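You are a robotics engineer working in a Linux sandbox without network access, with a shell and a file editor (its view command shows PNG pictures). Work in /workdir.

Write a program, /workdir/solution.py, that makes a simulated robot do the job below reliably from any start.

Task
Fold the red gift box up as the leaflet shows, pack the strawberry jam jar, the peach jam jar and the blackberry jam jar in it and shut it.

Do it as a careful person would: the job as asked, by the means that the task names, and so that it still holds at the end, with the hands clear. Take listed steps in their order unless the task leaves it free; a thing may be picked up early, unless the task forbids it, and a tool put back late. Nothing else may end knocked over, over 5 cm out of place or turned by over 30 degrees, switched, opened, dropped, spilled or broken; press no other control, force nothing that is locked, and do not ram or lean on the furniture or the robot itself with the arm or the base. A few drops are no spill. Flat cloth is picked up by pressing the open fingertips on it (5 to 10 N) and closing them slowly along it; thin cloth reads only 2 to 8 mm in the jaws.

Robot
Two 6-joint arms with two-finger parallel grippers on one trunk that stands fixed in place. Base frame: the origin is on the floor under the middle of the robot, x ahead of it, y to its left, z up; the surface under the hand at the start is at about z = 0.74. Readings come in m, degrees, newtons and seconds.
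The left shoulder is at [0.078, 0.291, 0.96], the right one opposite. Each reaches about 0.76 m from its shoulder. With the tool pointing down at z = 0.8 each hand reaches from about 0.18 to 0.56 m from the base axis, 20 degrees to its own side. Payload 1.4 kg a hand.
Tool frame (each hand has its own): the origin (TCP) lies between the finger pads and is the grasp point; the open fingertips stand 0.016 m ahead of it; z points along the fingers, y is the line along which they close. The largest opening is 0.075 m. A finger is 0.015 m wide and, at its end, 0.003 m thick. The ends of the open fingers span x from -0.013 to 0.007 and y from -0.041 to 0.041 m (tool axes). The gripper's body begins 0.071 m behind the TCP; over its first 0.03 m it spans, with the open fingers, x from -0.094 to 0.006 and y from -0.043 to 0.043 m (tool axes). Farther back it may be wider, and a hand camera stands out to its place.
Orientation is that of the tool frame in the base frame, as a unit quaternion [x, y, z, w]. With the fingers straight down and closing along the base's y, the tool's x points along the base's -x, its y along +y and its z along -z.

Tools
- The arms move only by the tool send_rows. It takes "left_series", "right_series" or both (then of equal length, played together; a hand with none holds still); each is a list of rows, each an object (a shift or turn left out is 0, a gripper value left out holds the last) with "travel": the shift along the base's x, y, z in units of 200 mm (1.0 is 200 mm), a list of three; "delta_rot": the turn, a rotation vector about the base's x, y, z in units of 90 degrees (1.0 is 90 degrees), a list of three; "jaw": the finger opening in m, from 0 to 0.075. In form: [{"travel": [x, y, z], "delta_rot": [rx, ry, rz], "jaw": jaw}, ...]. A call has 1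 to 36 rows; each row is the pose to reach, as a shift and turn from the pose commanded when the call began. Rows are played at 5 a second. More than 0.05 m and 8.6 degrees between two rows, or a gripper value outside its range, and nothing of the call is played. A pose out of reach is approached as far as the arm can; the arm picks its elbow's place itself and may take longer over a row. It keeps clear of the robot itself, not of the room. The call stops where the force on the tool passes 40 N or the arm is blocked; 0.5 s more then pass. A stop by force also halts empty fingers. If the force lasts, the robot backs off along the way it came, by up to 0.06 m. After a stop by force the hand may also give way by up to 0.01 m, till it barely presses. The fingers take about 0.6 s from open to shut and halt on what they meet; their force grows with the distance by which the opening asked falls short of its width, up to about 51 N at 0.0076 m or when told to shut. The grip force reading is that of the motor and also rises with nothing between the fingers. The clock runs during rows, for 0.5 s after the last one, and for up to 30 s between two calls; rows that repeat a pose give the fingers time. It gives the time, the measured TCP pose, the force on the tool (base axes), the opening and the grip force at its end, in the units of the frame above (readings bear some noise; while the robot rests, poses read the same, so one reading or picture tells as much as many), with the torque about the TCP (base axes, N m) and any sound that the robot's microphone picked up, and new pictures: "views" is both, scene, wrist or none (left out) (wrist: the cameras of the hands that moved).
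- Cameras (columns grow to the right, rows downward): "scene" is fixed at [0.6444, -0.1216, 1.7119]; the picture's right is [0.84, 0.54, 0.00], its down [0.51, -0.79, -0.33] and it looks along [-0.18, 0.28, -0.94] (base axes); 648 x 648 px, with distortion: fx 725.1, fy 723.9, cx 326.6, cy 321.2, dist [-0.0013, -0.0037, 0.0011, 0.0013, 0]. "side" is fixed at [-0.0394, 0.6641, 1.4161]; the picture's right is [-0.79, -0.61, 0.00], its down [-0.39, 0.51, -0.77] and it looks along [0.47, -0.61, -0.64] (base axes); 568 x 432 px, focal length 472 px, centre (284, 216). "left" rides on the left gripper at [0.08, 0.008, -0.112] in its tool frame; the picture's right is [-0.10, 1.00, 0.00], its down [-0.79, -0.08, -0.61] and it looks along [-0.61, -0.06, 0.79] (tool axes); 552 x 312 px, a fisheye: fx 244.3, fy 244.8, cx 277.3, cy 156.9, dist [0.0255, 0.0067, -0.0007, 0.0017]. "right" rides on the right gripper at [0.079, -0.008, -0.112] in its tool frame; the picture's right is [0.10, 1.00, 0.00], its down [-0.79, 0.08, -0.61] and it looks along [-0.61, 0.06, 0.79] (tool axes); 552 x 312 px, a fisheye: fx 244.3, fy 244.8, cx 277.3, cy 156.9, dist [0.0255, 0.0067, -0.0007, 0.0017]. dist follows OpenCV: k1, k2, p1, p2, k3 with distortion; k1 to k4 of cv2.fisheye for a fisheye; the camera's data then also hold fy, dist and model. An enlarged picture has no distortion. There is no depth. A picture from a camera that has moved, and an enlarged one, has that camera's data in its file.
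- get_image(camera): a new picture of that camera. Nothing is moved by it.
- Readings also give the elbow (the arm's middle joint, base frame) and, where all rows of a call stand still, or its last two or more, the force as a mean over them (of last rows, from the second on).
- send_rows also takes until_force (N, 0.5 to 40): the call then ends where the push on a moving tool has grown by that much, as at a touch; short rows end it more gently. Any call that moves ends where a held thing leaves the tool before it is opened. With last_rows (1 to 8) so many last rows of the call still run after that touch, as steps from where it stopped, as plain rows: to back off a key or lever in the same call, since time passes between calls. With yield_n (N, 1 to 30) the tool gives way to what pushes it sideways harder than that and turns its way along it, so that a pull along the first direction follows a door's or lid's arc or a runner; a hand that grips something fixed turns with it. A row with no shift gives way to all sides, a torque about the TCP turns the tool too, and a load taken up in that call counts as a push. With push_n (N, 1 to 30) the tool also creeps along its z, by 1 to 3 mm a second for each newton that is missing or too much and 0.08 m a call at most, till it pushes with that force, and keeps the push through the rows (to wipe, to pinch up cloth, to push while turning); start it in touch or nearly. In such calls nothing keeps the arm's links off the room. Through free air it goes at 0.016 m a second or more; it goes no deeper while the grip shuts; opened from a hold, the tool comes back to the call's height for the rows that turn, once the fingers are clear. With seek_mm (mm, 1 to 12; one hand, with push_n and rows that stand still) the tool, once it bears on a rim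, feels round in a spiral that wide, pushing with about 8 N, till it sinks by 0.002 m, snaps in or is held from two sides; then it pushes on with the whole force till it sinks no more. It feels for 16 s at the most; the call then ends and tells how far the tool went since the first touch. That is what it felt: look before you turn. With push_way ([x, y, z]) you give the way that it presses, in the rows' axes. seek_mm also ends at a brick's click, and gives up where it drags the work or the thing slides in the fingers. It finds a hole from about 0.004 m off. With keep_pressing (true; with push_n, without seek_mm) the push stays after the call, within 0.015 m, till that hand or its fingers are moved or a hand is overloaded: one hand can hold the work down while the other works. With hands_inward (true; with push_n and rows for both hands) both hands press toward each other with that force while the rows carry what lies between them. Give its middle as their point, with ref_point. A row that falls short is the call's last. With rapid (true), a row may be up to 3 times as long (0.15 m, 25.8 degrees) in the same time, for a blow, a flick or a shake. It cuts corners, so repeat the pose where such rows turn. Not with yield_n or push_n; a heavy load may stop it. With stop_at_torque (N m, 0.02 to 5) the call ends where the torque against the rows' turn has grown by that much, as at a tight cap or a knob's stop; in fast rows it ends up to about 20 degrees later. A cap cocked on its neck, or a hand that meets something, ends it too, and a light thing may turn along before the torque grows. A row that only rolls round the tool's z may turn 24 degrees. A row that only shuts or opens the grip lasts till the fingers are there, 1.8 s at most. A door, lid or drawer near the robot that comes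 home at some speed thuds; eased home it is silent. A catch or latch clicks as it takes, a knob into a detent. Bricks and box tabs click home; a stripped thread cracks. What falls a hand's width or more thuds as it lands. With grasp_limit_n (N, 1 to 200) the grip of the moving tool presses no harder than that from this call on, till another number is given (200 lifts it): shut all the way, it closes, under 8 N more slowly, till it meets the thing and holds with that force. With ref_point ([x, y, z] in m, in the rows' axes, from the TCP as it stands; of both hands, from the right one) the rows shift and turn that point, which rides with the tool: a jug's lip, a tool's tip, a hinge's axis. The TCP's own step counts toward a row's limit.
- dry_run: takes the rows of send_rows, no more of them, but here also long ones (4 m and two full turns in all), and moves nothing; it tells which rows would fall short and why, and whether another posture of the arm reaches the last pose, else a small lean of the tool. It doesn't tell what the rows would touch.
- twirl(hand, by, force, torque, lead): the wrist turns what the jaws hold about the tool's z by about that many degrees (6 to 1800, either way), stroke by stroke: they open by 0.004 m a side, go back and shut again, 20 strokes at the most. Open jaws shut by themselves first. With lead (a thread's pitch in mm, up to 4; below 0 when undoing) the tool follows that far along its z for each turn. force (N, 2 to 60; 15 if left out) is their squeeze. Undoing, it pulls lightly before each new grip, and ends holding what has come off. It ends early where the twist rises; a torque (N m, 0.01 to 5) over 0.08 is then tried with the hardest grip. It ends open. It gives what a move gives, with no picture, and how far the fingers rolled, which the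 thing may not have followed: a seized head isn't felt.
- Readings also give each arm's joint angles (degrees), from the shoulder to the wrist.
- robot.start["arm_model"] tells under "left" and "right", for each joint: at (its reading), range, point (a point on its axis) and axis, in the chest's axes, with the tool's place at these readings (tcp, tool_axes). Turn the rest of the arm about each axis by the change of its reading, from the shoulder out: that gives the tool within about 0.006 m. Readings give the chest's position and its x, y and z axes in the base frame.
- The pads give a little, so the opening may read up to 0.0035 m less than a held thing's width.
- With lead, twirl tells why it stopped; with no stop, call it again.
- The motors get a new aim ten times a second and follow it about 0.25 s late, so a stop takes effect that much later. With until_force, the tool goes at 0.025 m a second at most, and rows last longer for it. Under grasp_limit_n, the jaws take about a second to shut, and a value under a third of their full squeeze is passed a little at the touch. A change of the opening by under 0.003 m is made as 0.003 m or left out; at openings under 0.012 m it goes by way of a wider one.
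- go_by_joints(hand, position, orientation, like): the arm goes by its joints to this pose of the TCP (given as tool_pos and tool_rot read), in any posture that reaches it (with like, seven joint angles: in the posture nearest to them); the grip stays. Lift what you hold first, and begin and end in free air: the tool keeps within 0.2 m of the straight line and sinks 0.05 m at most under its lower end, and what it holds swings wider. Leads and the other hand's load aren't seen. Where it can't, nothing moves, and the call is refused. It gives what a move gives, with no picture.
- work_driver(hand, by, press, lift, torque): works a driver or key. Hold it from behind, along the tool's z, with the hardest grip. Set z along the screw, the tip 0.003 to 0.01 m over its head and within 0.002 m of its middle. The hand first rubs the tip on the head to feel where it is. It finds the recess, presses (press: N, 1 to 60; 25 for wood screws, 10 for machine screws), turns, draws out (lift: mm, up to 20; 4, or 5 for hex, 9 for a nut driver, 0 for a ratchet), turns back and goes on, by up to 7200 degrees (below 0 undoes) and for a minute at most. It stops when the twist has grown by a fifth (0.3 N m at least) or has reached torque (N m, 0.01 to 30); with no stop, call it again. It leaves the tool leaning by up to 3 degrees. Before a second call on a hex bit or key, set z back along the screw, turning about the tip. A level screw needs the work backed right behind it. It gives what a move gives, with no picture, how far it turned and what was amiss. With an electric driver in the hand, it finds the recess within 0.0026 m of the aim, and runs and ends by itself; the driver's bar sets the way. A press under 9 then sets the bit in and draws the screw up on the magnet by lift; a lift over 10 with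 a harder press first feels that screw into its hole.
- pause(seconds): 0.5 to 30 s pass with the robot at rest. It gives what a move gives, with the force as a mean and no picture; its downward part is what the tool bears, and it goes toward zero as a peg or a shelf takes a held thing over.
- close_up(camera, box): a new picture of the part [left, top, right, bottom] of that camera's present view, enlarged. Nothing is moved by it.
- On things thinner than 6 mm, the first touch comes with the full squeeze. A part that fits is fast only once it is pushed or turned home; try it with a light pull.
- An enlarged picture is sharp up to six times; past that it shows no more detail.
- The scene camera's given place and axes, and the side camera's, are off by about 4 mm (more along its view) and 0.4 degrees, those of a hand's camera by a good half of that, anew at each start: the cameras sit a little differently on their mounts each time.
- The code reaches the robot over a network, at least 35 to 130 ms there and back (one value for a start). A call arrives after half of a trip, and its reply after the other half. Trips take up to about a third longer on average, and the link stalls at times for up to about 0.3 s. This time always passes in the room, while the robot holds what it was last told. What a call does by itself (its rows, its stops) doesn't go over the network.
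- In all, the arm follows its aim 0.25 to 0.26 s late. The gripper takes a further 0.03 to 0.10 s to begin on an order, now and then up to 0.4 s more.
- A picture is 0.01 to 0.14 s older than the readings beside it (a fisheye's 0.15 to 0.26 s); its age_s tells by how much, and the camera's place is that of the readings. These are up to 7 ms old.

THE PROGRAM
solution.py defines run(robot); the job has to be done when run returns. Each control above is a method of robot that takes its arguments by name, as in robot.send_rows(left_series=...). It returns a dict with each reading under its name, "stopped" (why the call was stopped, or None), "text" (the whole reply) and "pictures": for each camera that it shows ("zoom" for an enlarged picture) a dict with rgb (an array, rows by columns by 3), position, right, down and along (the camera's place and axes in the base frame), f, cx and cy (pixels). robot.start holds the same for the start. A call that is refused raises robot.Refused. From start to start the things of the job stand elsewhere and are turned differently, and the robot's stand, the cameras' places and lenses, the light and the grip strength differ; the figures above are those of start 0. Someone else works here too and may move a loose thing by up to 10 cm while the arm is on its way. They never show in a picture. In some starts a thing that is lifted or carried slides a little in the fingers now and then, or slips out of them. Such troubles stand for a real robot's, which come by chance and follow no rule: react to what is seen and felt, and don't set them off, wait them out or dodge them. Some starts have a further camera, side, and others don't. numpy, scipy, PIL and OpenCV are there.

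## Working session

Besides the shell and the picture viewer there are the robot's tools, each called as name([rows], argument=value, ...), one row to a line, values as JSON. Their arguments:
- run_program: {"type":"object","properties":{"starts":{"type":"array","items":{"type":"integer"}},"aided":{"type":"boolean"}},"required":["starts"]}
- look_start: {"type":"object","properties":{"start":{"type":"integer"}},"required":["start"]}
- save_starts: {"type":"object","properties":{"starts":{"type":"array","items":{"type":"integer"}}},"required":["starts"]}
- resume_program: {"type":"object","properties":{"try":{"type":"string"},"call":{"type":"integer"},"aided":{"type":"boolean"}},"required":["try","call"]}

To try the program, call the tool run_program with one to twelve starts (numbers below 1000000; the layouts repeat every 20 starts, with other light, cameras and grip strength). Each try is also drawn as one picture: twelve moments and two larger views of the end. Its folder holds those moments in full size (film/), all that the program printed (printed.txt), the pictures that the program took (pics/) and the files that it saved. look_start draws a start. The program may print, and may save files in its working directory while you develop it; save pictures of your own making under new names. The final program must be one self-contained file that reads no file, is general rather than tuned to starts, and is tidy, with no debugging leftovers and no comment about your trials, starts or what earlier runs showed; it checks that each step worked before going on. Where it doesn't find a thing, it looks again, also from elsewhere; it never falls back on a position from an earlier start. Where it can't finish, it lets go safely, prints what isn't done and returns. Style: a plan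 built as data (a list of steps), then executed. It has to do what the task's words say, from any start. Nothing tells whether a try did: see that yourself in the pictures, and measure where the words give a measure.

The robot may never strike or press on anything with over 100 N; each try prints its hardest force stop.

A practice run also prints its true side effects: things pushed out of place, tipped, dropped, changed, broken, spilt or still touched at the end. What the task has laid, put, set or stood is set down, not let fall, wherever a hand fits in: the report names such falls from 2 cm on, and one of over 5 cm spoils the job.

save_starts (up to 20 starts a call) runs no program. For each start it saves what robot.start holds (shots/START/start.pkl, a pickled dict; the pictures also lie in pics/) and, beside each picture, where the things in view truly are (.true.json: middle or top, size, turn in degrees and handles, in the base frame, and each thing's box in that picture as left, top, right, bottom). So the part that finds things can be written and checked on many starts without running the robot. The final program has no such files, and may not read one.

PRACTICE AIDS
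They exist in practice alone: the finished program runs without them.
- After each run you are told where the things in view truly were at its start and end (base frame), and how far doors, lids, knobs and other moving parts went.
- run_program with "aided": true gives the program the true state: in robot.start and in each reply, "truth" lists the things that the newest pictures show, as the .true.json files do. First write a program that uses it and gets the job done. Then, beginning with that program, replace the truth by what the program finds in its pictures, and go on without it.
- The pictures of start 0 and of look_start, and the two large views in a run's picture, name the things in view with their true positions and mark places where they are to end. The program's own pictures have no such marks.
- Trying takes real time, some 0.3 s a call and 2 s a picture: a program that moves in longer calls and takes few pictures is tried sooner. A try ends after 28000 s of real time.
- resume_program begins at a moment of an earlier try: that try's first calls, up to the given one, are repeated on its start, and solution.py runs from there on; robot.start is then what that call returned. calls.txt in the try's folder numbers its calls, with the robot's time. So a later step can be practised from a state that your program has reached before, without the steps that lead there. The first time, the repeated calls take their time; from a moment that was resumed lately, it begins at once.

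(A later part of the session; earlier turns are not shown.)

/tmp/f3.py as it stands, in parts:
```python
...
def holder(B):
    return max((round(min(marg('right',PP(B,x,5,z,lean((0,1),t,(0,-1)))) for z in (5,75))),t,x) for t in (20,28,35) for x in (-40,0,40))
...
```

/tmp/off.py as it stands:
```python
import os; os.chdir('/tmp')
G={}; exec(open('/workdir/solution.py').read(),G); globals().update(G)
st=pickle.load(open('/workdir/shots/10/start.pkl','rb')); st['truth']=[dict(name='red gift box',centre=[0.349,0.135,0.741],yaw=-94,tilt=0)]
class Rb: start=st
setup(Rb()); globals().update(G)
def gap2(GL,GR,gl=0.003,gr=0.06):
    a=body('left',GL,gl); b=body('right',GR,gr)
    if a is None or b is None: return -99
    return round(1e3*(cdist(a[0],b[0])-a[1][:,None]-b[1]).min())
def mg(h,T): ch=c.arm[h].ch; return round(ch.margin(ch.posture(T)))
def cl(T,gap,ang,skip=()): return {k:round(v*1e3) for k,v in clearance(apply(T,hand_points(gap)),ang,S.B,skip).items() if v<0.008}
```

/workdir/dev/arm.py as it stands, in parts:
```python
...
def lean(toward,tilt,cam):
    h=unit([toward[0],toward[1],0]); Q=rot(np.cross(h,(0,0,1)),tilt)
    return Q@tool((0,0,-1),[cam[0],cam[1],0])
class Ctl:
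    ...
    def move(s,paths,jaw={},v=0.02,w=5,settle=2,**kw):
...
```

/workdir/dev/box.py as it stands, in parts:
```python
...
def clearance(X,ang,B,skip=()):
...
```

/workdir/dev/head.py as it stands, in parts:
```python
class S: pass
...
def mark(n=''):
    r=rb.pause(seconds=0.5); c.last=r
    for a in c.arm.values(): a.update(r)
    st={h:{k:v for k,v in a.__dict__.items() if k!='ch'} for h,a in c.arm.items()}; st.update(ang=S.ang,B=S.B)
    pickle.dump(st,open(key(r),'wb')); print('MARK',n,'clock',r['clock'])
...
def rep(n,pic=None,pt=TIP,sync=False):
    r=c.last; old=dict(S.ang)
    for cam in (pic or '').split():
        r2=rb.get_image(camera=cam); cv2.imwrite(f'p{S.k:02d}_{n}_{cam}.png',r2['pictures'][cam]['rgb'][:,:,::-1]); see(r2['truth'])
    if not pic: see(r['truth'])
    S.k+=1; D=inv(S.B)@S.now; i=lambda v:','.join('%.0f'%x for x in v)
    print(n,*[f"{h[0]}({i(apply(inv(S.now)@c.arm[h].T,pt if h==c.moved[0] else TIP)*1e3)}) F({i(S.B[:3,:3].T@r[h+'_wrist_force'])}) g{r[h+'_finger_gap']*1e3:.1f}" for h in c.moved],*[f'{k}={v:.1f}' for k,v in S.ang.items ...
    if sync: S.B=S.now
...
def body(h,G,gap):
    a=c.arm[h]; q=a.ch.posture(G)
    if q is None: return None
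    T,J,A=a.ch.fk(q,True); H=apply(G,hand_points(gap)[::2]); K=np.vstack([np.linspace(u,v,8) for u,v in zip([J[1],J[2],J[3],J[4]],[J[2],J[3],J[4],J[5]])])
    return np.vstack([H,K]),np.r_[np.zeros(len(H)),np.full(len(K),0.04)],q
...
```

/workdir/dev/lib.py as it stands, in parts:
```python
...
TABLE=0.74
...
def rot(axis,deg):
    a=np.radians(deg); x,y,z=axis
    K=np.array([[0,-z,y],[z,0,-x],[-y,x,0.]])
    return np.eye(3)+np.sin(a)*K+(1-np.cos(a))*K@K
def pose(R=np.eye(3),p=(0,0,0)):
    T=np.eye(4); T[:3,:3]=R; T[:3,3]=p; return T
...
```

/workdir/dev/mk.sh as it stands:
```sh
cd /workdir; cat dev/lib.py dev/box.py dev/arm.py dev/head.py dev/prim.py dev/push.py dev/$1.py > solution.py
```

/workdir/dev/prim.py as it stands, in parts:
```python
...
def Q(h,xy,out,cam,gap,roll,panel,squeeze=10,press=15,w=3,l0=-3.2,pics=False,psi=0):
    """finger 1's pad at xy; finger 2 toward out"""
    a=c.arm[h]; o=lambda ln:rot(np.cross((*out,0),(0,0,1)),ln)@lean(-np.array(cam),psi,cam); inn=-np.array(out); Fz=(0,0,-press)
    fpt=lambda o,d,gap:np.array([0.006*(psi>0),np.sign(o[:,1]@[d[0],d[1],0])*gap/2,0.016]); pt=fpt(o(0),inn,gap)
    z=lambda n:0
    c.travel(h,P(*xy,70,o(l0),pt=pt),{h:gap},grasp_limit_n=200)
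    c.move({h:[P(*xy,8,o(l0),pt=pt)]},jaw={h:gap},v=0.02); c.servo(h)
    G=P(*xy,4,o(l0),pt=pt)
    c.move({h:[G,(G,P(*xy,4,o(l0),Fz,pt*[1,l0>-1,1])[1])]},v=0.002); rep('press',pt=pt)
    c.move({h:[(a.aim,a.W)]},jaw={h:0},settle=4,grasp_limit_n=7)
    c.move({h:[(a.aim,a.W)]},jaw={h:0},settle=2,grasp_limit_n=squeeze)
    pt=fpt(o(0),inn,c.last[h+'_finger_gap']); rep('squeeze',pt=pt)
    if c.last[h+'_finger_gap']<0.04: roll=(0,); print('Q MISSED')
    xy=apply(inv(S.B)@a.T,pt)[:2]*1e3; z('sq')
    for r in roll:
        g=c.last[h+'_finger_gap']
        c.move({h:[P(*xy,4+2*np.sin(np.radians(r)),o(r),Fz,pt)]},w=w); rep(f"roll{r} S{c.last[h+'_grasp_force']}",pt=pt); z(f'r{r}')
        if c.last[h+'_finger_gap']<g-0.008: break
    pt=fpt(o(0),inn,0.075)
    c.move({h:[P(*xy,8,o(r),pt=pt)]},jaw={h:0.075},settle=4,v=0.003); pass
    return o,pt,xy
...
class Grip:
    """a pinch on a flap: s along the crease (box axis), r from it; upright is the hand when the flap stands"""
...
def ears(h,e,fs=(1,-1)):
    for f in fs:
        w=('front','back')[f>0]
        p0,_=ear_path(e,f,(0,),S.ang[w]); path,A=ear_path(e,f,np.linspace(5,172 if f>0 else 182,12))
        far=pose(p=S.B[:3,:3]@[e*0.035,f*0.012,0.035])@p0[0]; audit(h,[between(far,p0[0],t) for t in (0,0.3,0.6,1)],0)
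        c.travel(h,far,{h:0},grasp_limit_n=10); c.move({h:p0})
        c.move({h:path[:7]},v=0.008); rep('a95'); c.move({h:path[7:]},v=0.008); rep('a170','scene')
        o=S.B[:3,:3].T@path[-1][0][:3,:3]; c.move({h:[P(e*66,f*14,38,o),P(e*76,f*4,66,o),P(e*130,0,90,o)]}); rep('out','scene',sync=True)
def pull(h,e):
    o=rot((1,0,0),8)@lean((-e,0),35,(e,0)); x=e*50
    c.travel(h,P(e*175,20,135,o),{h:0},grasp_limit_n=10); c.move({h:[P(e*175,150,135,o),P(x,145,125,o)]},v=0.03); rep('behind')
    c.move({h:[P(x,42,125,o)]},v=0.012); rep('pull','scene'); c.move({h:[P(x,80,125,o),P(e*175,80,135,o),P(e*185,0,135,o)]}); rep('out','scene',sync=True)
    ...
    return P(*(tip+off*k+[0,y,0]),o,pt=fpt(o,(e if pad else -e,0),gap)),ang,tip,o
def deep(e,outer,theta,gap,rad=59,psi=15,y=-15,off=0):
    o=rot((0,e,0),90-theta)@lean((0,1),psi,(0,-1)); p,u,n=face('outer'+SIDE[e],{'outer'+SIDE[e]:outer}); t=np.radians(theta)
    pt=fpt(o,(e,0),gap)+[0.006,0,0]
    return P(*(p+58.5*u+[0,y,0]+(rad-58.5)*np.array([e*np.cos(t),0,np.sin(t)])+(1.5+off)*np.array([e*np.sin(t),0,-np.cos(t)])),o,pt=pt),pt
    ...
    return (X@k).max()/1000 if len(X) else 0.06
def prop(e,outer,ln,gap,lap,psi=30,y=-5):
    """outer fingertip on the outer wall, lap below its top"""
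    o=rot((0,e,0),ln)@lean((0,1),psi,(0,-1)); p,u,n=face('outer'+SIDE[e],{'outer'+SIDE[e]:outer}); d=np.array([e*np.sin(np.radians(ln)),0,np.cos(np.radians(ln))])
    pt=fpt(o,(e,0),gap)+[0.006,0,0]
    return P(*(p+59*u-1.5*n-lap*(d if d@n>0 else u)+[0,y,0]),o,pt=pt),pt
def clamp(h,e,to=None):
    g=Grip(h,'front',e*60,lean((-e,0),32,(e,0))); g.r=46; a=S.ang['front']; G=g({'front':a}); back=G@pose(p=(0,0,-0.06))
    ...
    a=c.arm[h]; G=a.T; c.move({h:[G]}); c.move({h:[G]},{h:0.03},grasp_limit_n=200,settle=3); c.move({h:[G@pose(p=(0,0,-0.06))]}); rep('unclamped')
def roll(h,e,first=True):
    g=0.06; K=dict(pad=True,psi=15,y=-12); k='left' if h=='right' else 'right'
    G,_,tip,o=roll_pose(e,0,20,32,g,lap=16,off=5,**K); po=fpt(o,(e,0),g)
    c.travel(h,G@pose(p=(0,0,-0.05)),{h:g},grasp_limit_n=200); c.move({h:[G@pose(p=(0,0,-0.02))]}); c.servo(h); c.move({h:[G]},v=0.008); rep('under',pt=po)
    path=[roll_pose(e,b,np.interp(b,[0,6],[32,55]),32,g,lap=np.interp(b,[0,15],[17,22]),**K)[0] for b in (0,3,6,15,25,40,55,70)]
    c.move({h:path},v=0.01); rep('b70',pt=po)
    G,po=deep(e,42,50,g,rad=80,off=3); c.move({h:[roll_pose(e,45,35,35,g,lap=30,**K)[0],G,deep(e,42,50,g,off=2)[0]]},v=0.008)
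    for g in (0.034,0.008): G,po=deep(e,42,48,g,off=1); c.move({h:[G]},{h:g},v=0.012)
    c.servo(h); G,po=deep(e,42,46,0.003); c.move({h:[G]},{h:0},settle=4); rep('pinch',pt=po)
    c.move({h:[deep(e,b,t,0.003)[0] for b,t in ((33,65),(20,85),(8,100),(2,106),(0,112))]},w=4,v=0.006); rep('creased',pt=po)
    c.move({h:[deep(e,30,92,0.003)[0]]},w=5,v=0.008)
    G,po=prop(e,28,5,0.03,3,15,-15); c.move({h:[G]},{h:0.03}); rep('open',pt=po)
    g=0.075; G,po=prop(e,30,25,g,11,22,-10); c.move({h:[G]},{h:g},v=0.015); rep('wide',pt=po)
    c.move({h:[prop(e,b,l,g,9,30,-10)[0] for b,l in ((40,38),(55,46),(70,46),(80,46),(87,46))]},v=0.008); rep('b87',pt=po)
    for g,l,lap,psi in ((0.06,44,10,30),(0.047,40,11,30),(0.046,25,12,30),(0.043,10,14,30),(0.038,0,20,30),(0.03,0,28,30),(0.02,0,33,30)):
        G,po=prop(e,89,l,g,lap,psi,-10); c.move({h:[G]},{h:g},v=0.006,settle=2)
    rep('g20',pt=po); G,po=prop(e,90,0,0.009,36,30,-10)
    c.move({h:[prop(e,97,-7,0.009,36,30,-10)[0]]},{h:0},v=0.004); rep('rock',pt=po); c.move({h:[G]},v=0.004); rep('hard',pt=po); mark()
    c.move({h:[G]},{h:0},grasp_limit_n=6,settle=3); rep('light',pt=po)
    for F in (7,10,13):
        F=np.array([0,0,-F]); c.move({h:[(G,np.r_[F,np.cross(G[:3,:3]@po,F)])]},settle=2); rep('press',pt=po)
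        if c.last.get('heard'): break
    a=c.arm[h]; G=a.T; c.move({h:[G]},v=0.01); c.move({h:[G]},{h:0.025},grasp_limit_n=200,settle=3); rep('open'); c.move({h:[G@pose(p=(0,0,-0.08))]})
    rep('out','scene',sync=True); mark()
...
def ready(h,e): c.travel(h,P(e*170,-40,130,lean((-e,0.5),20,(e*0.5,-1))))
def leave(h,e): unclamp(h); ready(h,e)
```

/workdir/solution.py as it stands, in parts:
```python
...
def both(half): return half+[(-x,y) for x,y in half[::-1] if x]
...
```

```bash
cd /workdir; grep -n pause runs/059_start10/calls.txt; python3 - <<'E'
exec(open('/tmp/off.py').read())
S.B=pose(rot((0,0,1),-84),(0.386,0.125,TABLE))
for e,h in ((-1,'left'),(1,'right')):
  for x,psi in ((60,32),(68,32),(60,40),(68,40)):
    g=Grip('left' if h=='right' else 'right','front',-e*x,lean((e,0),psi,(-e,0))); g.r=46; Gc=g({'front':90})
    out=[]
    for G,gp in [(prop(e,b,l,0.075,9,30,-10)[0],0.075) for b,l in ((70,46),(87,46))]+[(prop(e,89,l,g_,lap,psi2,-10)[0],g_) for g_,l,lap,psi2 in ((0.047,40,11,30),(0.046,25,12,30),(0.043,10,14,30),(0.038,0,20,30),(0.02,0,33,30))]+[(prop(e,97,-7,0.009,36,30,-10)[0],0.009)]:
        out.append(gap2(G,Gc,gp,0.003) if h=='left' else gap2(Gc,G,0.003,gp))
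    print(h,x,psi,out,cl(Gc,0.03,{**S.ang,'front':90,'back':80,'ear_fL':90,'ear_fR':90,'ear_bL':90,'ear_bR':90,'outerL':90,'topL':90,'innerL':90}if h=='right' else {**S.ang,'front':90,'back':80,'ear_fL':90,'ear_fR':90,'ear_bL':90,'ear_bR':90}))
E
```

```text
32:32 73.2 s pause
47:47 104.1 s pause
69:69 150.5 s pause
86:86 191.5 s pause
101:101 219.9 s pause
112:112 245.4 s pause
118:118 255.2 s pause
151:151 332.8 s pause
155:155 343.1 s pause
162:162 359.8 s pause
177:177 391.6 s pause
201:201 444.5 s pause
208:208 457.6 s pause
left 60 32 [73, 58, 79, 58, 44, 35, 35, 20] {}
left 68 32 [80, 65, 87, 66, 52, 43, 43, 27] {'ear_fR': 5}
left 60 40 [87, 73, 93, 73, 59, 49, 49, 34] {}
left 68 40 [95, 80, 101, 81, 67, 57, 57, 42] {'ear_fR': 2}
right 60 32 [72, 58, 79, 58, 45, 35, 35, 21] {'topL': 6, 'innerL': 6}
right 68 32 [79, 65, 87, 66, 52, 43, 43, 28] {'ear_fL': 5, 'outerL': 5, 'topL': 0, 'innerL': 0}
right 60 40 [87, 73, 93, 73, 59, 49, 49, 34] {'topL': 3, 'innerL': 3}
right 68 40 [94, 80, 101, 81, 67, 57, 57, 41] {'ear_fL': 2, 'outerL': 2, 'topL': -1, 'innerL': -1}
```

```bash
cd /workdir; python3 - <<'E'
s=open('dev/prim.py').read()
s=s.replace("def roll(h,e,first=True):","def roll(h,e,stay=False):")
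s=s.replace("    a=c.arm[h]; G=a.T; c.move({h:[G]},v=0.01); c.move({h:[G]},{h:0.025}","    a=c.arm[h]\n    if stay: G=a.T; c.move({h:[(G,np.r_[0,0,-8,0,0,0])]},{h:0},grasp_limit_n=30); rep('stay',pt=po,sync=True); return\n    G=a.T; c.move({h:[G]},v=0.01); c.move({h:[G]},{h:0.025}")
open('dev/prim.py','w').write(s)
E
cat > dev/e32.py <<'E'
def main():
    ears('left',-1); pull('left',-1); mark(); roll('left',-1,True); mark()
    leave('right',1); rep('free','scene',sync=True); mark(); roll('right',1); ready('right',1); leave('left',-1); mark()
E
sh dev/mk.sh e32; python3 dev/dry.py 444.5
```

```text
dry ok, calls 80
  check left {'joints': (31, 0), 'arms': (180, 3), 'mount': (200, 3)}
  check left {'joints': (36, 3), 'arms': (109, 3), 'mount': (85, 0)}
check tight before report 17 {'leftarms': -4}
check tight before report 18 {'leftarms': -1}
check tight before report 24 {'rightarms': -1}
check tight before report 24 {'rightarms': -4}
check tight before report 34 {'rightarms': -5}
```

resume_program(try="059_start10", call=201, aided=true)

```text
start 10: the program ran to its end; ended at 648 s after 108 calls; force stops 0; side effects: gift right roll is still touched; gift right inner is still touched; picture: runs/064_start10/film.png
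truly, at the start (base frame, m): red gift box middle [0.349, 0.135, 0.741], turned -94.0 degrees; strawberry jam jar middle [0.284, -0.252, 0.761], turned -77.0 degrees; red gift box inside top [0.353, 0.135, 0.743], turned -94.0 degrees; peach jam jar middle [0.357, -0.235, 0.761], turned -77.0 degrees; blackberry jam jar middle [0.43, -0.218, 0.761], turned -77.0 degrees; tasting jar tray middle [0.357, -0.235, 0.746], turned -77.0 degrees; red gift box front wall middle [0.274, 0.14, 0.741], turned to 0.0 degrees (shut 90.0, open 0.0); red gift box right front ear middle [0.268, 0.033, 0.741], turned to -0.0 degrees (shut 90.0, open 0.0); red gift box right outer wall middle [0.341, 0.015, 0.741], turned to -0.0 degrees (shut 90.0, open 0.0); red gift box right inner wall middle [0.336, -0.049, 0.741], turned to -0.0 degrees (shut 90.0, open 0.0); red gift box back wall middle [0.425, 0.13, 0.741], turned to -0.0 degrees (shut 90.0, open 0.0); red gift box right wall top middle [0.338, -0.017, 0.741], turned to -0.0 degrees (shut 90.0, open 0.0); red gift box right back ear middle [0.415, 0.022, 0.741], turned to 0.0 degrees (shut 90.0, open 0.0); red gift box left front ear middle [0.283, 0.247, 0.741], turned to -0.0 degrees (shut 90.0, open 0.0); red gift box left outer wall middle [0.358, 0.255, 0.741], turned to -0.0 degrees (shut 90.0, open 0.0); red gift box left back ear middle [0.43, 0.237, 0.741], turned to 0.0 degrees (shut 90.0, open 0.0)
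truly, at the end (base frame, m): red gift box middle [0.366, 0.12, 0.868], turned -91.0 degrees; strawberry jam jar middle [0.284, -0.252, 0.761], turned -77.0 degrees; red gift box inside top [0.368, 0.121, 0.871], turned -91.0 degrees; peach jam jar middle [0.357, -0.235, 0.761], turned -77.0 degrees; blackberry jam jar middle [0.43, -0.218, 0.761], turned -77.0 degrees; red gift box right inner wall middle [0.361, -0.009, 0.907], turned to 138.4 degrees (shut 90.0, open 0.0); red gift box left wall top middle [0.336, 0.218, 0.893], turned to 72.5 degrees (shut 90.0, open 0.0); red gift box left back ear middle [0.389, 0.218, 0.896], turned to 89.2 degrees (shut 90.0, open 0.0); red gift box right wall top middle [0.372, -0.029, 0.894], turned to 8.9 degrees (shut 90.0, open 0.0); red gift box right outer wall middle [0.368, 0.003, 0.892], turned to -15.4 degrees (shut 90.0, open 0.0); red gift box left inner wall middle [0.35, 0.208, 0.872], turned to 106.5 degrees (shut 90.0, open 0.0); red gift box left outer wall middle [0.352, 0.215, 0.868], turned to 89.7 degrees (shut 90.0, open 0.0); red gift box right front ear middle [0.326, 0.034, 0.901], turned to 76.3 degrees (shut 90.0, open 0.0); red gift box left front ear middle [0.329, 0.208, 0.854], turned to 89.3 degrees (shut 90.0, open 0.0); red gift box right back ear middle [0.387, 0.05, 0.942], turned to 91.2 degrees (shut 90.0, open 0.0); red gift box left lid wing middle [0.443, 0.244, 0.953], turned to -27.8 degrees (shut 90.0, open 0.0)
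truly, parts that move: red gift box front wall turns from 90 (shut) to 0 (open) degrees: 0 at the start, 0 to 92.4 on the way, 89.5 at the end; red gift box right front ear turns from 90 (shut) to 0 (open) degrees: -0 at the start, -0 to 88.1 on the way, 76.3 at the end; red gift box right outer wall turns from 90 (shut) to 0 (open) degrees: -0 at the start, -15.4 to 73.7 on the way, -15.4 at the end; red gift box right inner wall turns from 90 (shut) to 0 (open) degrees: -0 at the start, -0 to 138.4 on the way, 138.4 at the end; red gift box back wall turns from 90 (shut) to 0 (open) degrees: -0 at the start, -0 to 93 on the way, 71.8 at the end; red gift box right wall top turns from 90 (shut) to 0 (open) degrees: -0 at the start, -7.3 to 85.9 on the way, 8.9 at the end; red gift box right back ear turns from 90 (shut) to 0 (open) degrees: 0 at the start, 0 to 113 on the way, 91.2 at the end; red gift box left front ear turns from 90 (shut) to 0 (open) degrees: -0 at the start, -0 to 172 on the way, 89.3 at the end
,1,0 
wide l(-141,-11,21) F(-0,3,-1) g74.9 outerL=25.4 box 2,1,-1,1,0 
b87 l(-101,-9,53) F(-2,2,-2) g74.9 outerL=79.0 box 2,1,-1,1,0 
g20 l(-91,-4,35) F(1,-1,6) g20.5 back=72.1 ear_fL=93.9 ear_bL=89.2 outerL=89.5 topL=88.8 innerL=68.1 box 2,1,-1,1,0 
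rock l(-87,-4,35) F(-9,-6,9) g15.8 ear_fL=96.7 ear_bL=92.7 outerL=90.7 topL=83.5 innerL=80.6 box 2,1,-1,1,0 
hard l(-90,-4,36) F(3,3,4) g8.6 ear_fL=89.4 ear_bL=89.4 outerL=90.0 topL=69.1 innerL=110.9 box 2,1,-1,2,0 
MARK  clock 554.9
light l(-90,-4,36) F(1,2,3) g9.2 topL=69.6 innerL=110.4 box 2,1,-1,1,0 
   KEY heard click
press l(-90,-3,35) F(1,-4,13) g9.2 topL=80.4 innerL=100.0 box 2,1,-1,1,0 click
stay l(-90,-3,35) F(3,2,6) g8.9 box 2,1,-1,1,0 
MARK  clock 560.0
unclamped r(85,-50,80) F(-2,3,-1) g29.7 topL=81.0 innerL=99.4 box 0,0,-0,2,1 
free r(170,-41,128) F(-0,-0,-3) g29.7 lid=0.9 box 0,0,-0,2,1 
MARK  clock 569.8
under r(207,-10,4) F(2,-4,2) g59.7 box -0,-1,-0,3,1 
b70 r(96,-10,94) F(4,-4,1) g59.7 ear_fR=87.0 outerR=66.2 topR=10.2 innerR=45.7 box -0,-1,-0,3,1 
pinch r(136,-14,41) F(-0,-1,2) g2.3 ear_fR=85.4 outerR=39.2 topR=1.2 innerR=5.2 box -1,-1,-0,3,1 
creased r(147,-12,16) F(5,-4,6) g2.6 topL=80.0 innerL=100.4 outerR=14.9 topR=85.9 innerR=10.4 box -2,0,-0,1,0 
open r(143,-13,23) F(-4,4,-2) g30.4 topL=80.5 innerL=99.9 outerR=28.2 topR=44.3 innerR=15.7 box -1,-1,-0,2,0 
wide r(137,-8,20) F(-3,3,-2) g74.6 ear_fR=88.1 box -1,-2,-0,2,1 
b87 r(103,-9,45) F(5,-3,0) g74.6 outerR=73.6 topR=43.8 box -1,-2,-0,3,1 
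g20 r(94,-6,40) F(-4,0,5) g58.7 innerL=100.0 ear_fR=87.2 ear_bR=97.5 outerR=67.5 topR=13.1 innerR=104.4 box -10,-0,-0,1,0 
rock r(84,-8,40) F(4,-4,5) g58.7 ear_fR=87.8 ear_bR=113.0 outerR=73.7 topR=12.7 box -10,2,1,1,0 
hard r(89,-7,40) F(-4,0,3) g58.7 ear_fR=87.1 ear_bR=95.5 outerR=66.9 topR=13.3 box -10,2,1,1,0 
MARK  clock 624.0
light r(88,-7,40) F(-4,1,3) g59.7 outerR=66.3 topR=19.2 innerR=98.8 box -9,2,1,1,0 
press r(87,-8,39) F(-2,-0,9) g59.7 box -9,2,1,1,0 
press r(87,-8,39) F(-2,-1,13) g59.7 box -9,2,1,1,0 
press r(87,-8,38) F(-0,-0,14) g59.7 box -9,2,1,1,0 
open r(83,-1,45) F(2,-2,0) g58.7 ear_bR=91.2 outerR=67.4 topR=13.2 innerR=103.7 box -9,2,1,2,0 
out r(67,-2,95) F(-3,9,-7) g58.7 ear_fL=89.9 ear_bL=90.1 outerL=90.4 topL=89.9 innerL=90.6 outerR=64.7 topR=1.1 box 21,-16,-4,25,15 
MARK  clock 636.4
unclamped l(-106,1,101) F(5,2,-2) g30.0 ear_fL=89.4 ear_bL=89.4 wingL=0.0 outerL=89.7 topL=75.8 innerL=103.3 ear_fR=76.3 outerR=10.6 topR=31.6 innerR=102.9 box 45,-17,5,85,32 
MARK  clock 648.4
```

```bash
cd /workdir; head -22 runs/064_start10/printed.txt; ls runs/064_start10
```

```text
  check left {'joints': (31, 0), 'arms': (180, 3), 'mount': (200, 3)}
a95 l(-84,23,34) F(-2,3,-3) g0.0 back=74.7 ear_bL=104.4 box -1,-2,0,1,0 
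a170 l(-59,57,26) F(-2,-4,2) g0.0 back=49.7 ear_bL=172.0 box -1,-2,0,1,0 
out l(-129,0,89) F(2,-0,-3) g0.0 ear_bL=91.4 box -1,-2,0,1,0 
  check left {'joints': (36, 3), 'arms': (111, 3), 'mount': (83, 0)}
a95 l(-80,-20,33) F(-0,-3,1) g0.0 back=60.2 ear_fL=121.4 box -0,0,0,1,0 
a170 l(-60,-40,27) F(-4,5,-1) g0.0 ear_fL=172.0 box -0,0,0,2,0 
out l(-132,-0,88) F(1,0,-2) g0.0 ear_fL=94.8 box -0,0,0,1,0 
behind l(-83,144,122) F(-6,2,4) g0.0 back=59.6 lid=-0.0 tuck=18.9 box 3,4,-3,1,0 
pull l(-61,41,123) F(-1,5,-0) g0.0 front=92.3 back=93.0 lid=3.3 tuck=19.4 box 3,3,-2,4,3 
out l(-186,-7,132) F(-1,3,0) g0.0 front=89.2 back=79.7 lid=1.4 box 2,2,-1,1,0 
MARK  clock 497.5
under l(-205,-13,4) F(-2,-0,3) g59.7 box 0,0,-0,1,0 
b70 l(-94,-12,95) F(-1,-1,-1) g59.7 outerL=67.1 topL=11.4 innerL=47.4 box 0,0,-0,1,0 
pinch l(-137,-13,40) F(3,-4,0) g2.3 outerL=41.2 topL=-0.4 innerL=6.1 box -0,-1,-0,2,0 
   KEY the left forearm leant on something, up to 12 N 
creased l(-149,-15,10) F(-5,-4,5) g2.6 back=70.2 outerL=4.5 topL=90.2 innerL=9.5 box 5,5,-4,2,0 
   KEY the left forearm leant on something, up to 11 N 
open l(-145,-15,28) F(0,0,3) g30.4 outerL=24.6 topL=47.0 innerL=16.2 box 2,1,-1,1,0 
wide l(-141,-11,21) F(-0,3,-1) g74.9 outerL=25.4 box 2,1,-1,1,0 
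b87 l(-101,-9,53) F(-2,2,-2) g74.9 outerL=79.0 box 2,1,-1,1,0 
g20 l(-91,-4,35) F(1,-1,6) g20.5 back=72.1 ear_fL=93.9 ear_bL=89.2 outerL=89.5 topL=88.8 innerL=68.1 box 2,1,-1,1,0 
calls.txt
film
film.png
p01_a170_scene.png
p02_out_scene.png
p04_a170_scene.png
p05_out_scene.png
p07_pull_scene.png
p08_out_scene.png
p23_free_scene.png
p39_out_scene.png
pics
printed.txt
solution.py
```

View /workdir/runs/064_start10/film.png

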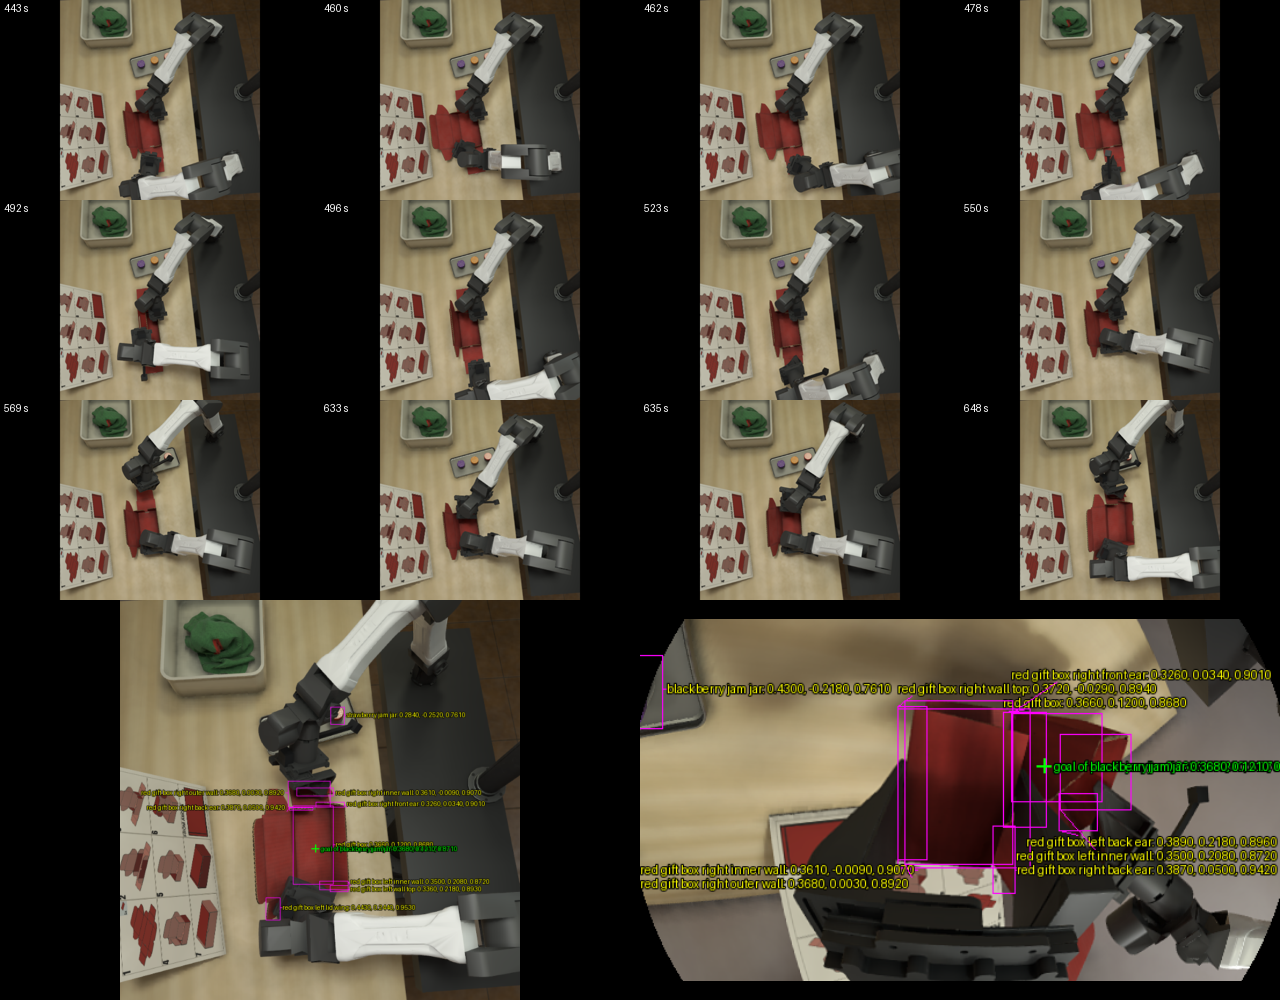

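```bash
cd /workdir
for r in 048 049; do sed -n '/^def main/,$p' runs/${r}_start10/solution.py; cat runs/${r}_start10/printed.txt; done; grep -n pause runs/064_start10/calls.txt | tail -8;  sed -n '/^def roll(/,/^def main/p' runs/049_start10/solution.py
```

```text
def main():
    h='right'; e=1; pt=lambda o,g:fpt(o,(-e,0),g); skip=['innerR']
    G,_,tip,o=roll_pose(e,0,20,30,0,lap=15,off=5)
    c.travel(h,G@pose(p=(0,0,-0.05)),{h:0},grasp_limit_n=10); c.move({h:[G@pose(p=(0,0,-0.02))]}); c.servo(h); c.move({h:[G]},v=0.008); rep('under')
    for b0,b1,g in ((0,15,0),(20,40,0),(45,65,0.042),(70,92,0.042)):
        path=[roll_pose(e,b,np.interp(b,[0,15],[30,42]),30,g,lap=np.interp(b,[0,15],[17,22]))[0] for b in np.linspace(b0,b1,4)]
        c.move({h:path},{h:g},v=0.008,grasp_limit_n=200); rep(f'b{b1}',pt=pt(o,g))
    mark()
    for f,ln in ((60,27),(75,24),(90,20),(105,17),(120,13)):
        G,_,tip,o=roll_pose(e,92,f,ln,0.042,lap=22); c.move({h:[G]},v=0.006); rep(f'f{f}',pt=pt(o,0.042))
    mark()
    for g,z,ln in ((0.036,32,10),(0.029,28,6),(0.022,26,3),(0.015,25,0),(0.008,25,0)):
        o=rot((0,e,0),ln)@lean((0,1),30,(0,-1)); c.move({h:[P(e*91.5,0,z-g*1e3*np.sin(np.radians(ln)),o,pt=fpt(o,(e,0),g))]},{h:g},v=0.004,settle=3); rep(f'g{g}',pt=pt(o,g))
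    c.move({h:[c.arm[h].aim]},{h:0},grasp_limit_n=30,settle=5); rep('squeeze','right'); print(c.last['text'][:0]); mark()
    c.move({h:[c.arm[h].aim]},{h:0.03},grasp_limit_n=200,settle=3); rep('open'); c.move({h:[c.arm[h].aim@pose(p=(0,0,-0.07))]}); rep('out','scene right'); mark()
under r(211,-0,3) F(1,-3,2) g0.0 box -0,0,-0,1,0 
b15 r(184,-2,42) F(2,-1,-3) g0.0 outerR=5.4 topR=8.3 innerR=44.2 box -0,0,-0,1,0 
b40 r(155,-2,73) F(3,0,-3) g0.0 outerR=26.7 topR=10.7 innerR=47.8 box -0,0,-0,1,0 
b65 r(115,-2,93) F(4,-4,1) g42.2 ear_bR=71.6 outerR=55.6 box -0,0,-0,1,0 
b92 r(67,-1,92) F(5,-4,1) g42.2 ear_fR=87.6 ear_bR=87.7 outerR=86.5 topR=9.7 innerR=45.1 box -0,0,-0,1,0 
MARK  clock 448.1
f60 r(56,-1,85) F(4,-4,2) g42.2 ear_fR=92.5 ear_bR=92.7 outerR=91.4 topR=12.0 innerR=50.6 box -0,0,-0,1,0 
f75 r(50,-1,79) F(4,-4,2) g42.2 ear_fR=100.0 ear_bR=100.8 outerR=94.4 topR=13.8 innerR=55.0 box -0,0,-0,1,0 
f90 r(46,-1,75) F(6,-6,5) g42.2 ear_fR=107.0 ear_bR=108.7 outerR=97.4 topR=13.3 innerR=57.3 box -0,0,-0,1,0 
f105 r(43,-1,73) F(5,-7,8) g42.2 front=63.8 back=65.0 ear_fR=113.6 ear_bR=115.3 outerR=99.3 innerR=58.0 box -0,0,-0,1,0 
f120 r(40,-0,70) F(6,-7,10) g42.2 front=61.9 back=63.0 ear_fR=123.2 ear_bR=125.1 outerR=102.3 innerR=58.5 box -0,0,-0,1,0 
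MARK  clock 456.4
g0.036 r(36,0,63) F(5,-9,12) g36.3 front=56.1 back=55.9 ear_fR=152.8 ear_bR=152.5 outerR=113.4 topR=8.9 innerR=54.2 box -0,0,-0,1,0 
g0.029 r(39,1,59) F(3,-8,12) g29.0 front=51.0 back=50.7 ear_fR=156.4 ear_bR=155.2 outerR=117.6 topR=9.5 innerR=55.2 box -0,0,-0,1,0 
g0.022 r(43,0,55) F(3,-7,10) g22.4 front=47.2 back=47.1 ear_bR=156.0 outerR=120.1 topR=10.2 innerR=59.2 box 0,1,-0,1,0 
g0.015 r(48,1,53) F(3,-7,10) g15.5 front=44.4 back=44.3 outerR=121.7 topR=10.6 innerR=69.5 box 0,1,-0,1,0 
ODD stopped in row 3 (right hand): the held thing left the tool; the commanded pose is now the measured one []
ABORT
def main():
    h='right'; e=1; pt=lambda o,g:fpt(o,(-e,0),g); skip=['innerR']
    G,_,tip,o=roll_pose(e,0,20,30,0,lap=15,off=5)
    c.travel(h,G@pose(p=(0,0,-0.05)),{h:0},grasp_limit_n=10); c.move({h:[G@pose(p=(0,0,-0.02))]}); c.servo(h); c.move({h:[G]},v=0.008); rep('under')
    for bs,g in (((0,3,6,15,25,35),0),((45,55),0.03),((65,75,86),0.06)):
        path=[roll_pose(e,b,np.interp(b,[0,6],[32,55]),30,g,lap=np.interp(b,[0,15],[17,22]))[0] for b in bs]
        c.move({h:path},{h:g},v=0.008,grasp_limit_n=200); rep(f'b{bs[-1]}',pt=pt(o,g))
    for f,ln in ((70,27),(85,22),(100,17),(115,12),(130,8)):
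        G,_,tip,o=roll_pose(e,88,f,ln,0.06,lap=21); c.move({h:[G]},v=0.006); rep(f'f{f}',pt=pt(o,0.06))
    mark()
    for g,x,z,ln in ((0.046,tip[0],tip[2],6),(0.033,59.5,42,4),(0.023,69,34,2),(0.015,77,28,0),(0.008,83,24,0)):
        o=rot((0,e,0),ln)@lean((0,1),30,(0,-1)); c.move({h:[P(e*x,0,z,o,pt=pt(o,g))]},{h:g},v=0.004,settle=3); rep(f'g{g}',pt=pt(o,g))
    c.move({h:[c.arm[h].aim]},{h:0},grasp_limit_n=30,settle=5); rep('squeeze','right'); mark()
    c.move({h:[c.arm[h].aim]},{h:0.03},grasp_limit_n=200,settle=3); rep('open'); c.move({h:[c.arm[h].aim@pose(p=(0,0,-0.07))]}); rep('out','scene right'); mark()
   KEY right joints allow a turn about the tool's z of [90.0, -150.0]
   KEY right joints allow a turn about the tool's z of [90.0, -150.0]
   KEY right joints allow a turn about the tool's z of [90.0, -150.0]
   KEY right joints allow a turn about the tool's z of [90.0, -150.0]
   KEY right joints allow a turn about the tool's z of [90.0, -150.0]
   KEY right joints allow a turn about the tool's z of [80.0, -150.0]
under r(212,-1,3) F(1,-3,2) g0.0 box -0,0,-0,1,0 
   KEY right joints allow a turn about the tool's z of [80.0, -160.0]
b35 r(155,-2,69) F(2,-1,-3) g0.0 outerR=22.4 topR=12.4 innerR=53.3 box -0,0,-0,1,0 
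   KEY right joints allow a turn about the tool's z of [70.0, -160.0]
b55 r(121,-2,86) F(3,-3,1) g30.0 outerR=46.0 innerR=58.2 box -0,0,-0,1,0 
   KEY right joints allow a turn about the tool's z of [70.0, -170.0]
b86 r(70,-2,91) F(5,-4,2) g60.1 ear_fR=85.5 ear_bR=85.7 outerR=82.3 topR=10.0 innerR=52.0 box -0,0,-0,1,0 
   KEY right joints allow a turn about the tool's z of [70.0, -170.0]
f70 r(57,-2,86) F(3,-3,1) g60.1 ear_fR=90.0 ear_bR=90.0 outerR=90.4 innerR=52.5 box -0,0,-0,1,0 
   KEY right joints allow a turn about the tool's z of [70.0, -160.0]
f85 r(53,-2,77) F(4,-5,2) g60.1 ear_fR=90.6 ear_bR=90.7 topR=13.2 innerR=63.7 box -0,0,-0,1,0 
   KEY right joints allow a turn about the tool's z of [70.0, -160.0]
f100 r(51,-1,68) F(4,-4,2) g60.1 ear_fR=91.2 ear_bR=91.3 innerR=76.6 box -0,0,-0,1,0 
   KEY right joints allow a turn about the tool's z of [70.0, -160.0]
f115 r(52,-1,57) F(4,-4,2) g60.1 ear_fR=89.5 ear_bR=89.5 outerR=90.0 innerR=93.7 box -0,0,-0,1,0 
   KEY right joints allow a turn about the tool's z of [80.0, -160.0]
f130 r(57,-0,50) F(4,-4,2) g60.1 ear_fR=87.0 ear_bR=87.1 outerR=85.2 topR=12.3 innerR=108.8 box -0,0,-0,1,0 
MARK  clock 452.6
   KEY right joints allow a turn about the tool's z of [70.0, -160.0]
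g0.046 r(57,1,49) F(5,-3,3) g45.9 ear_fR=84.0 ear_bR=84.3 outerR=79.4 topR=9.0 innerR=115.2 box 1,-0,-0,1,0 
   KEY right joints allow a turn about the tool's z of [70.0, -160.0]
g0.033 r(59,1,45) F(5,-4,2) g33.0 ear_fR=88.3 ear_bR=88.4 outerR=87.8 topR=8.1 innerR=121.4 box 1,-0,-0,1,0 
   KEY right joints allow a turn about the tool's z of [70.0, -60.0]
g0.023 r(68,2,40) F(5,-3,4) g23.1 ear_fR=89.1 ear_bR=89.1 outerR=89.4 innerR=137.6 box 1,-0,-0,1,0 
   KEY right joints allow a turn about the tool's z of [70.0, -40.0]
g0.015 r(74,2,39) F(5,-5,6) g16.8 ear_fR=90.1 ear_bR=90.0 outerR=90.5 topR=21.5 innerR=135.4 box 1,-0,-0,1,0 
   KEY right joints allow a turn about the tool's z of [80.0, -160.0]
g0.008 r(80,2,37) F(-1,-3,12) g11.6 topR=40.6 innerR=128.7 box 1,-0,-0,1,0 
   KEY right joints allow a turn about the tool's z of [80.0, -160.0]
squeeze r(85,2,36) F(0,-2,9) g8.9 topR=52.2 innerR=124.6 box 1,-0,-0,1,0 
MARK  clock 464.4
   KEY right joints allow a turn about the tool's z of [70.0, -60.0]
open r(84,3,37) F(-1,-0,1) g30.4 ear_fR=88.3 ear_bR=88.4 outerR=87.9 topR=41.2 innerR=113.6 box 1,-0,-0,1,0 
   KEY right joints allow a turn about the tool's z of [70.0, -170.0]
out r(87,-37,84) F(-3,4,-0) g30.4 ear_fR=71.1 ear_bR=70.1 outerR=51.8 topR=27.2 innerR=77.0 box 1,-0,-0,1,0 
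MARK  clock 470.1
201:201 444.5 s pause
223:223 497.5 s pause
254:254 554.9 s pause
258:258 560.0 s pause
264:264 569.8 s pause
294:294 624.0 s pause
303:303 636.4 s pause
309:309 648.4 s pause
```

```bash
cd /workdir; python3 - <<'E'
exec(open('/tmp/off.py').read())
S.B=pose(rot((0,0,1),-86),(0.39,0.125,TABLE))
A={**S.ang,'front':89,'back':80,'ear_fL':94,'ear_fR':90,'ear_bL':91,'ear_bR':90,'tuck':19}
S.ang=A
for b,t in ((33,65),(20,85),(8,100),(2,106),(0,112)):
  for psi,y in ((15,-15),(25,-15),(30,-20)):
    G=deep(-1,b,t,0.003,psi=psi,y=y)[0]; a={**A,'outerL':b,'topL':t-b,'innerL':0}
    X,r,q=body('left',G,0.003); d=clearance(X[r>0],a,S.B)
    print(b,t,psi,{k:round(v*1e3) for k,v in clearance(X[r==0],a,S.B).items() if v<0.02},q.round(),{k:round(v*1e3) for k,v in d.items() if v<0.09})
E
grep -n -i "lean" runs/064_start10/calls.txt | head; ls runs/064_start10/film
```

```text
33 65 15 {'outerL': 0, 'topL': 0, 'innerL': 0} [ -8.  22. 130.  13.  65.   2.] {'innerL': 89}
33 65 25 {'outerL': 0, 'topL': 0, 'innerL': 0} [ -9.  16. 142.  -3.  65.   7.] {}
33 65 30 {'outerL': 0, 'topL': 0, 'innerL': 0} [ -9.  13. 149. -13.  66.   9.] {}
20 85 15 {'wingL': 0, 'outerL': 0, 'topL': 0, 'innerL': 0} [  3.  21. 130.  14.  87.   8.] {'innerL': 89}
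20 85 25 {'wingL': 19, 'outerL': 0, 'topL': 0, 'innerL': 0} [  3.  15. 142.  -2.  89.   9.] {}
20 85 30 {'outerL': 0, 'topL': 0, 'innerL': 0} [  4.  12. 148. -11.  90.  10.] {}
8 100 15 {'table': 10, 'lid': 7, 'wingL': 0, 'outerL': -1, 'topL': 0, 'innerL': 0} [ 11.  25. 127.  15. 103.  12.] {'lid': 77, 'tuck': 56, 'wingL': 78, 'innerL': 89}
8 100 25 {'table': 10, 'front': 14, 'ear_fL': 16, 'wingL': 15, 'outerL': -1, 'topL': 0, 'innerL': 0} [ 13.  20. 139.  -1. 106.  11.] {'tuck': 86}
8 100 30 {'table': 10, 'front': 16, 'ear_fL': 18, 'outerL': -1, 'topL': 0, 'innerL': 0} [ 14.  17. 145.  -9. 107.  11.] {}
2 106 15 {'table': 4, 'front': 12, 'lid': 0, 'ear_fL': 8, 'ear_bL': 19, 'wingL': -1, 'outerL': -1, 'topL': 0, 'innerL': 0} [ 14.  28. 126.  16. 110.  15.] {'lid': 65, 'tuck': 44, 'wingL': 69, 'innerL': 89}
2 106 25 {'table': 4, 'front': 1, 'lid': 19, 'ear_fL': 3, 'wingL': 13, 'outerL': -1, 'topL': 0, 'innerL': 0} [ 16.  23. 137.   0. 112.  13.] {'tuck': 78}
2 106 30 {'table': 4, 'front': 4, 'ear_fL': 6, 'outerL': -1, 'topL': 0, 'innerL': 0} [ 18.  21. 144.  -9. 114.  12.] {}
0 112 15 {'table': 1, 'front': 10, 'back': 11, 'lid': -1, 'ear_fL': 2, 'ear_bL': 9, 'wingL': -1, 'outerL': -1, 'topL': 0, 'innerL': 0} [ 17.  31. 123.  19. 116.  17.] {'lid': 59, 'tuck': 42, 'wingL': 63, 'innerL': 89}
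0 112 25 {'table': 1, 'front': 0, 'lid': 13, 'ear_fL': 0, 'ear_bL': 15, 'wingL': 12, 'outerL': -1, 'topL': 0, 'innerL': 0} [ 20.  26. 135.   3. 119.  14.] {'front': 86, 'tuck': 76, 'ear_fL': 87}
0 112 30 {'table': 1, 'front': -1, 'ear_fL': 6, 'outerL': -1, 'topL': 0, 'innerL': 0} [ 21.  24. 141.  -6. 120.  13.] {'front': 83, 'ear_fL': 85}
00_443s.png
01_460s.png
02_462s.png
03_478s.png
04_492s.png
05_496s.png
06_523s.png
07_550s.png
08_569s.png
09_633s.png
10_635s.png
11_648s.png
```

```bash
cd /workdir; python3 - <<'E'
s=open('dev/prim.py').read()
s=s.replace("def deep(e,outer,theta,gap,rad=59,psi=15,y=-15,off=0):","def deep(e,outer,theta,gap,rad=59,psi=23,y=-12,off=0):")
s=s.replace("((33,65),(20,85),(8,100),(2,106),(0,112))","((33,65),(20,82),(8,95),(2,101),(0,105))")
s=s.replace("prop(e,28,5,0.03,3,15,-15)","prop(e,28,5,0.03,3,23,-12)").replace("prop(e,30,25,g,11,22,-10)","prop(e,30,25,g,11,25,-10)")
s=s.replace("def prop(e,outer,ln,gap,lap,psi=30,y=-5):","def prop(e,outer,ln,gap,lap,psi=30,y=-5,F=0):").replace("+[0,y,0]),o,pt=pt),pt\ndef clamp","+[0,y,0]),o,n*F if F else None,pt=pt),pt\ndef clamp")
s=s.replace("[prop(e,b,l,g,9,30,-10)[0] for b,l in ((40,38),(55,46),(70,46),(80,46),(87,46))]","[prop(e,b,l,g,9,25,-10,F)[0] for b,l,F in ((40,38,0.5),(55,50,1),(70,58,2),(80,62,2.5),(88,62,2.5))]")
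s=s.replace("for g,l,lap,psi in ((0.06,44,10,30),(0.047,40,11,30),(0.046,25,12,30),(0.043,10,14,30),(0.038,0,20,30),(0.03,0,28,30),(0.02,0,33,30)):\n        G,po=prop(e,89,l,g,lap,psi,-10); c.move({h:[G]},{h:g},v=0.006,settle=2)",
"for g,l,lap,psi,F in ((0.046,60,9,25,2.5),(0.046,25,12,30,1.5),(0.043,10,14,30,1),(0.038,0,20,30,0),(0.03,0,28,30,0),(0.02,0,33,30,0)):\n        G,po=prop(e,89,l,g,lap,psi,-10,F); c.move({h:[G]},{h:g},v=0.006,settle=2); rep('close',pt=po)\n        if c.last[h+'_finger_gap']>g+0.005: raise SystemError")
open('dev/prim.py','w').write(s)
E
cat > dev/e33.py <<'E'
def main():
    roll('right',1); ready('right',1); leave('left',-1); rep('free','scene side',sync=True); mark()
E
sh dev/mk.sh e33; python3 dev/dry.py 569.8
```

```text
dry ok, calls 33
check tight before report 14 {'rightarms': -4}
```

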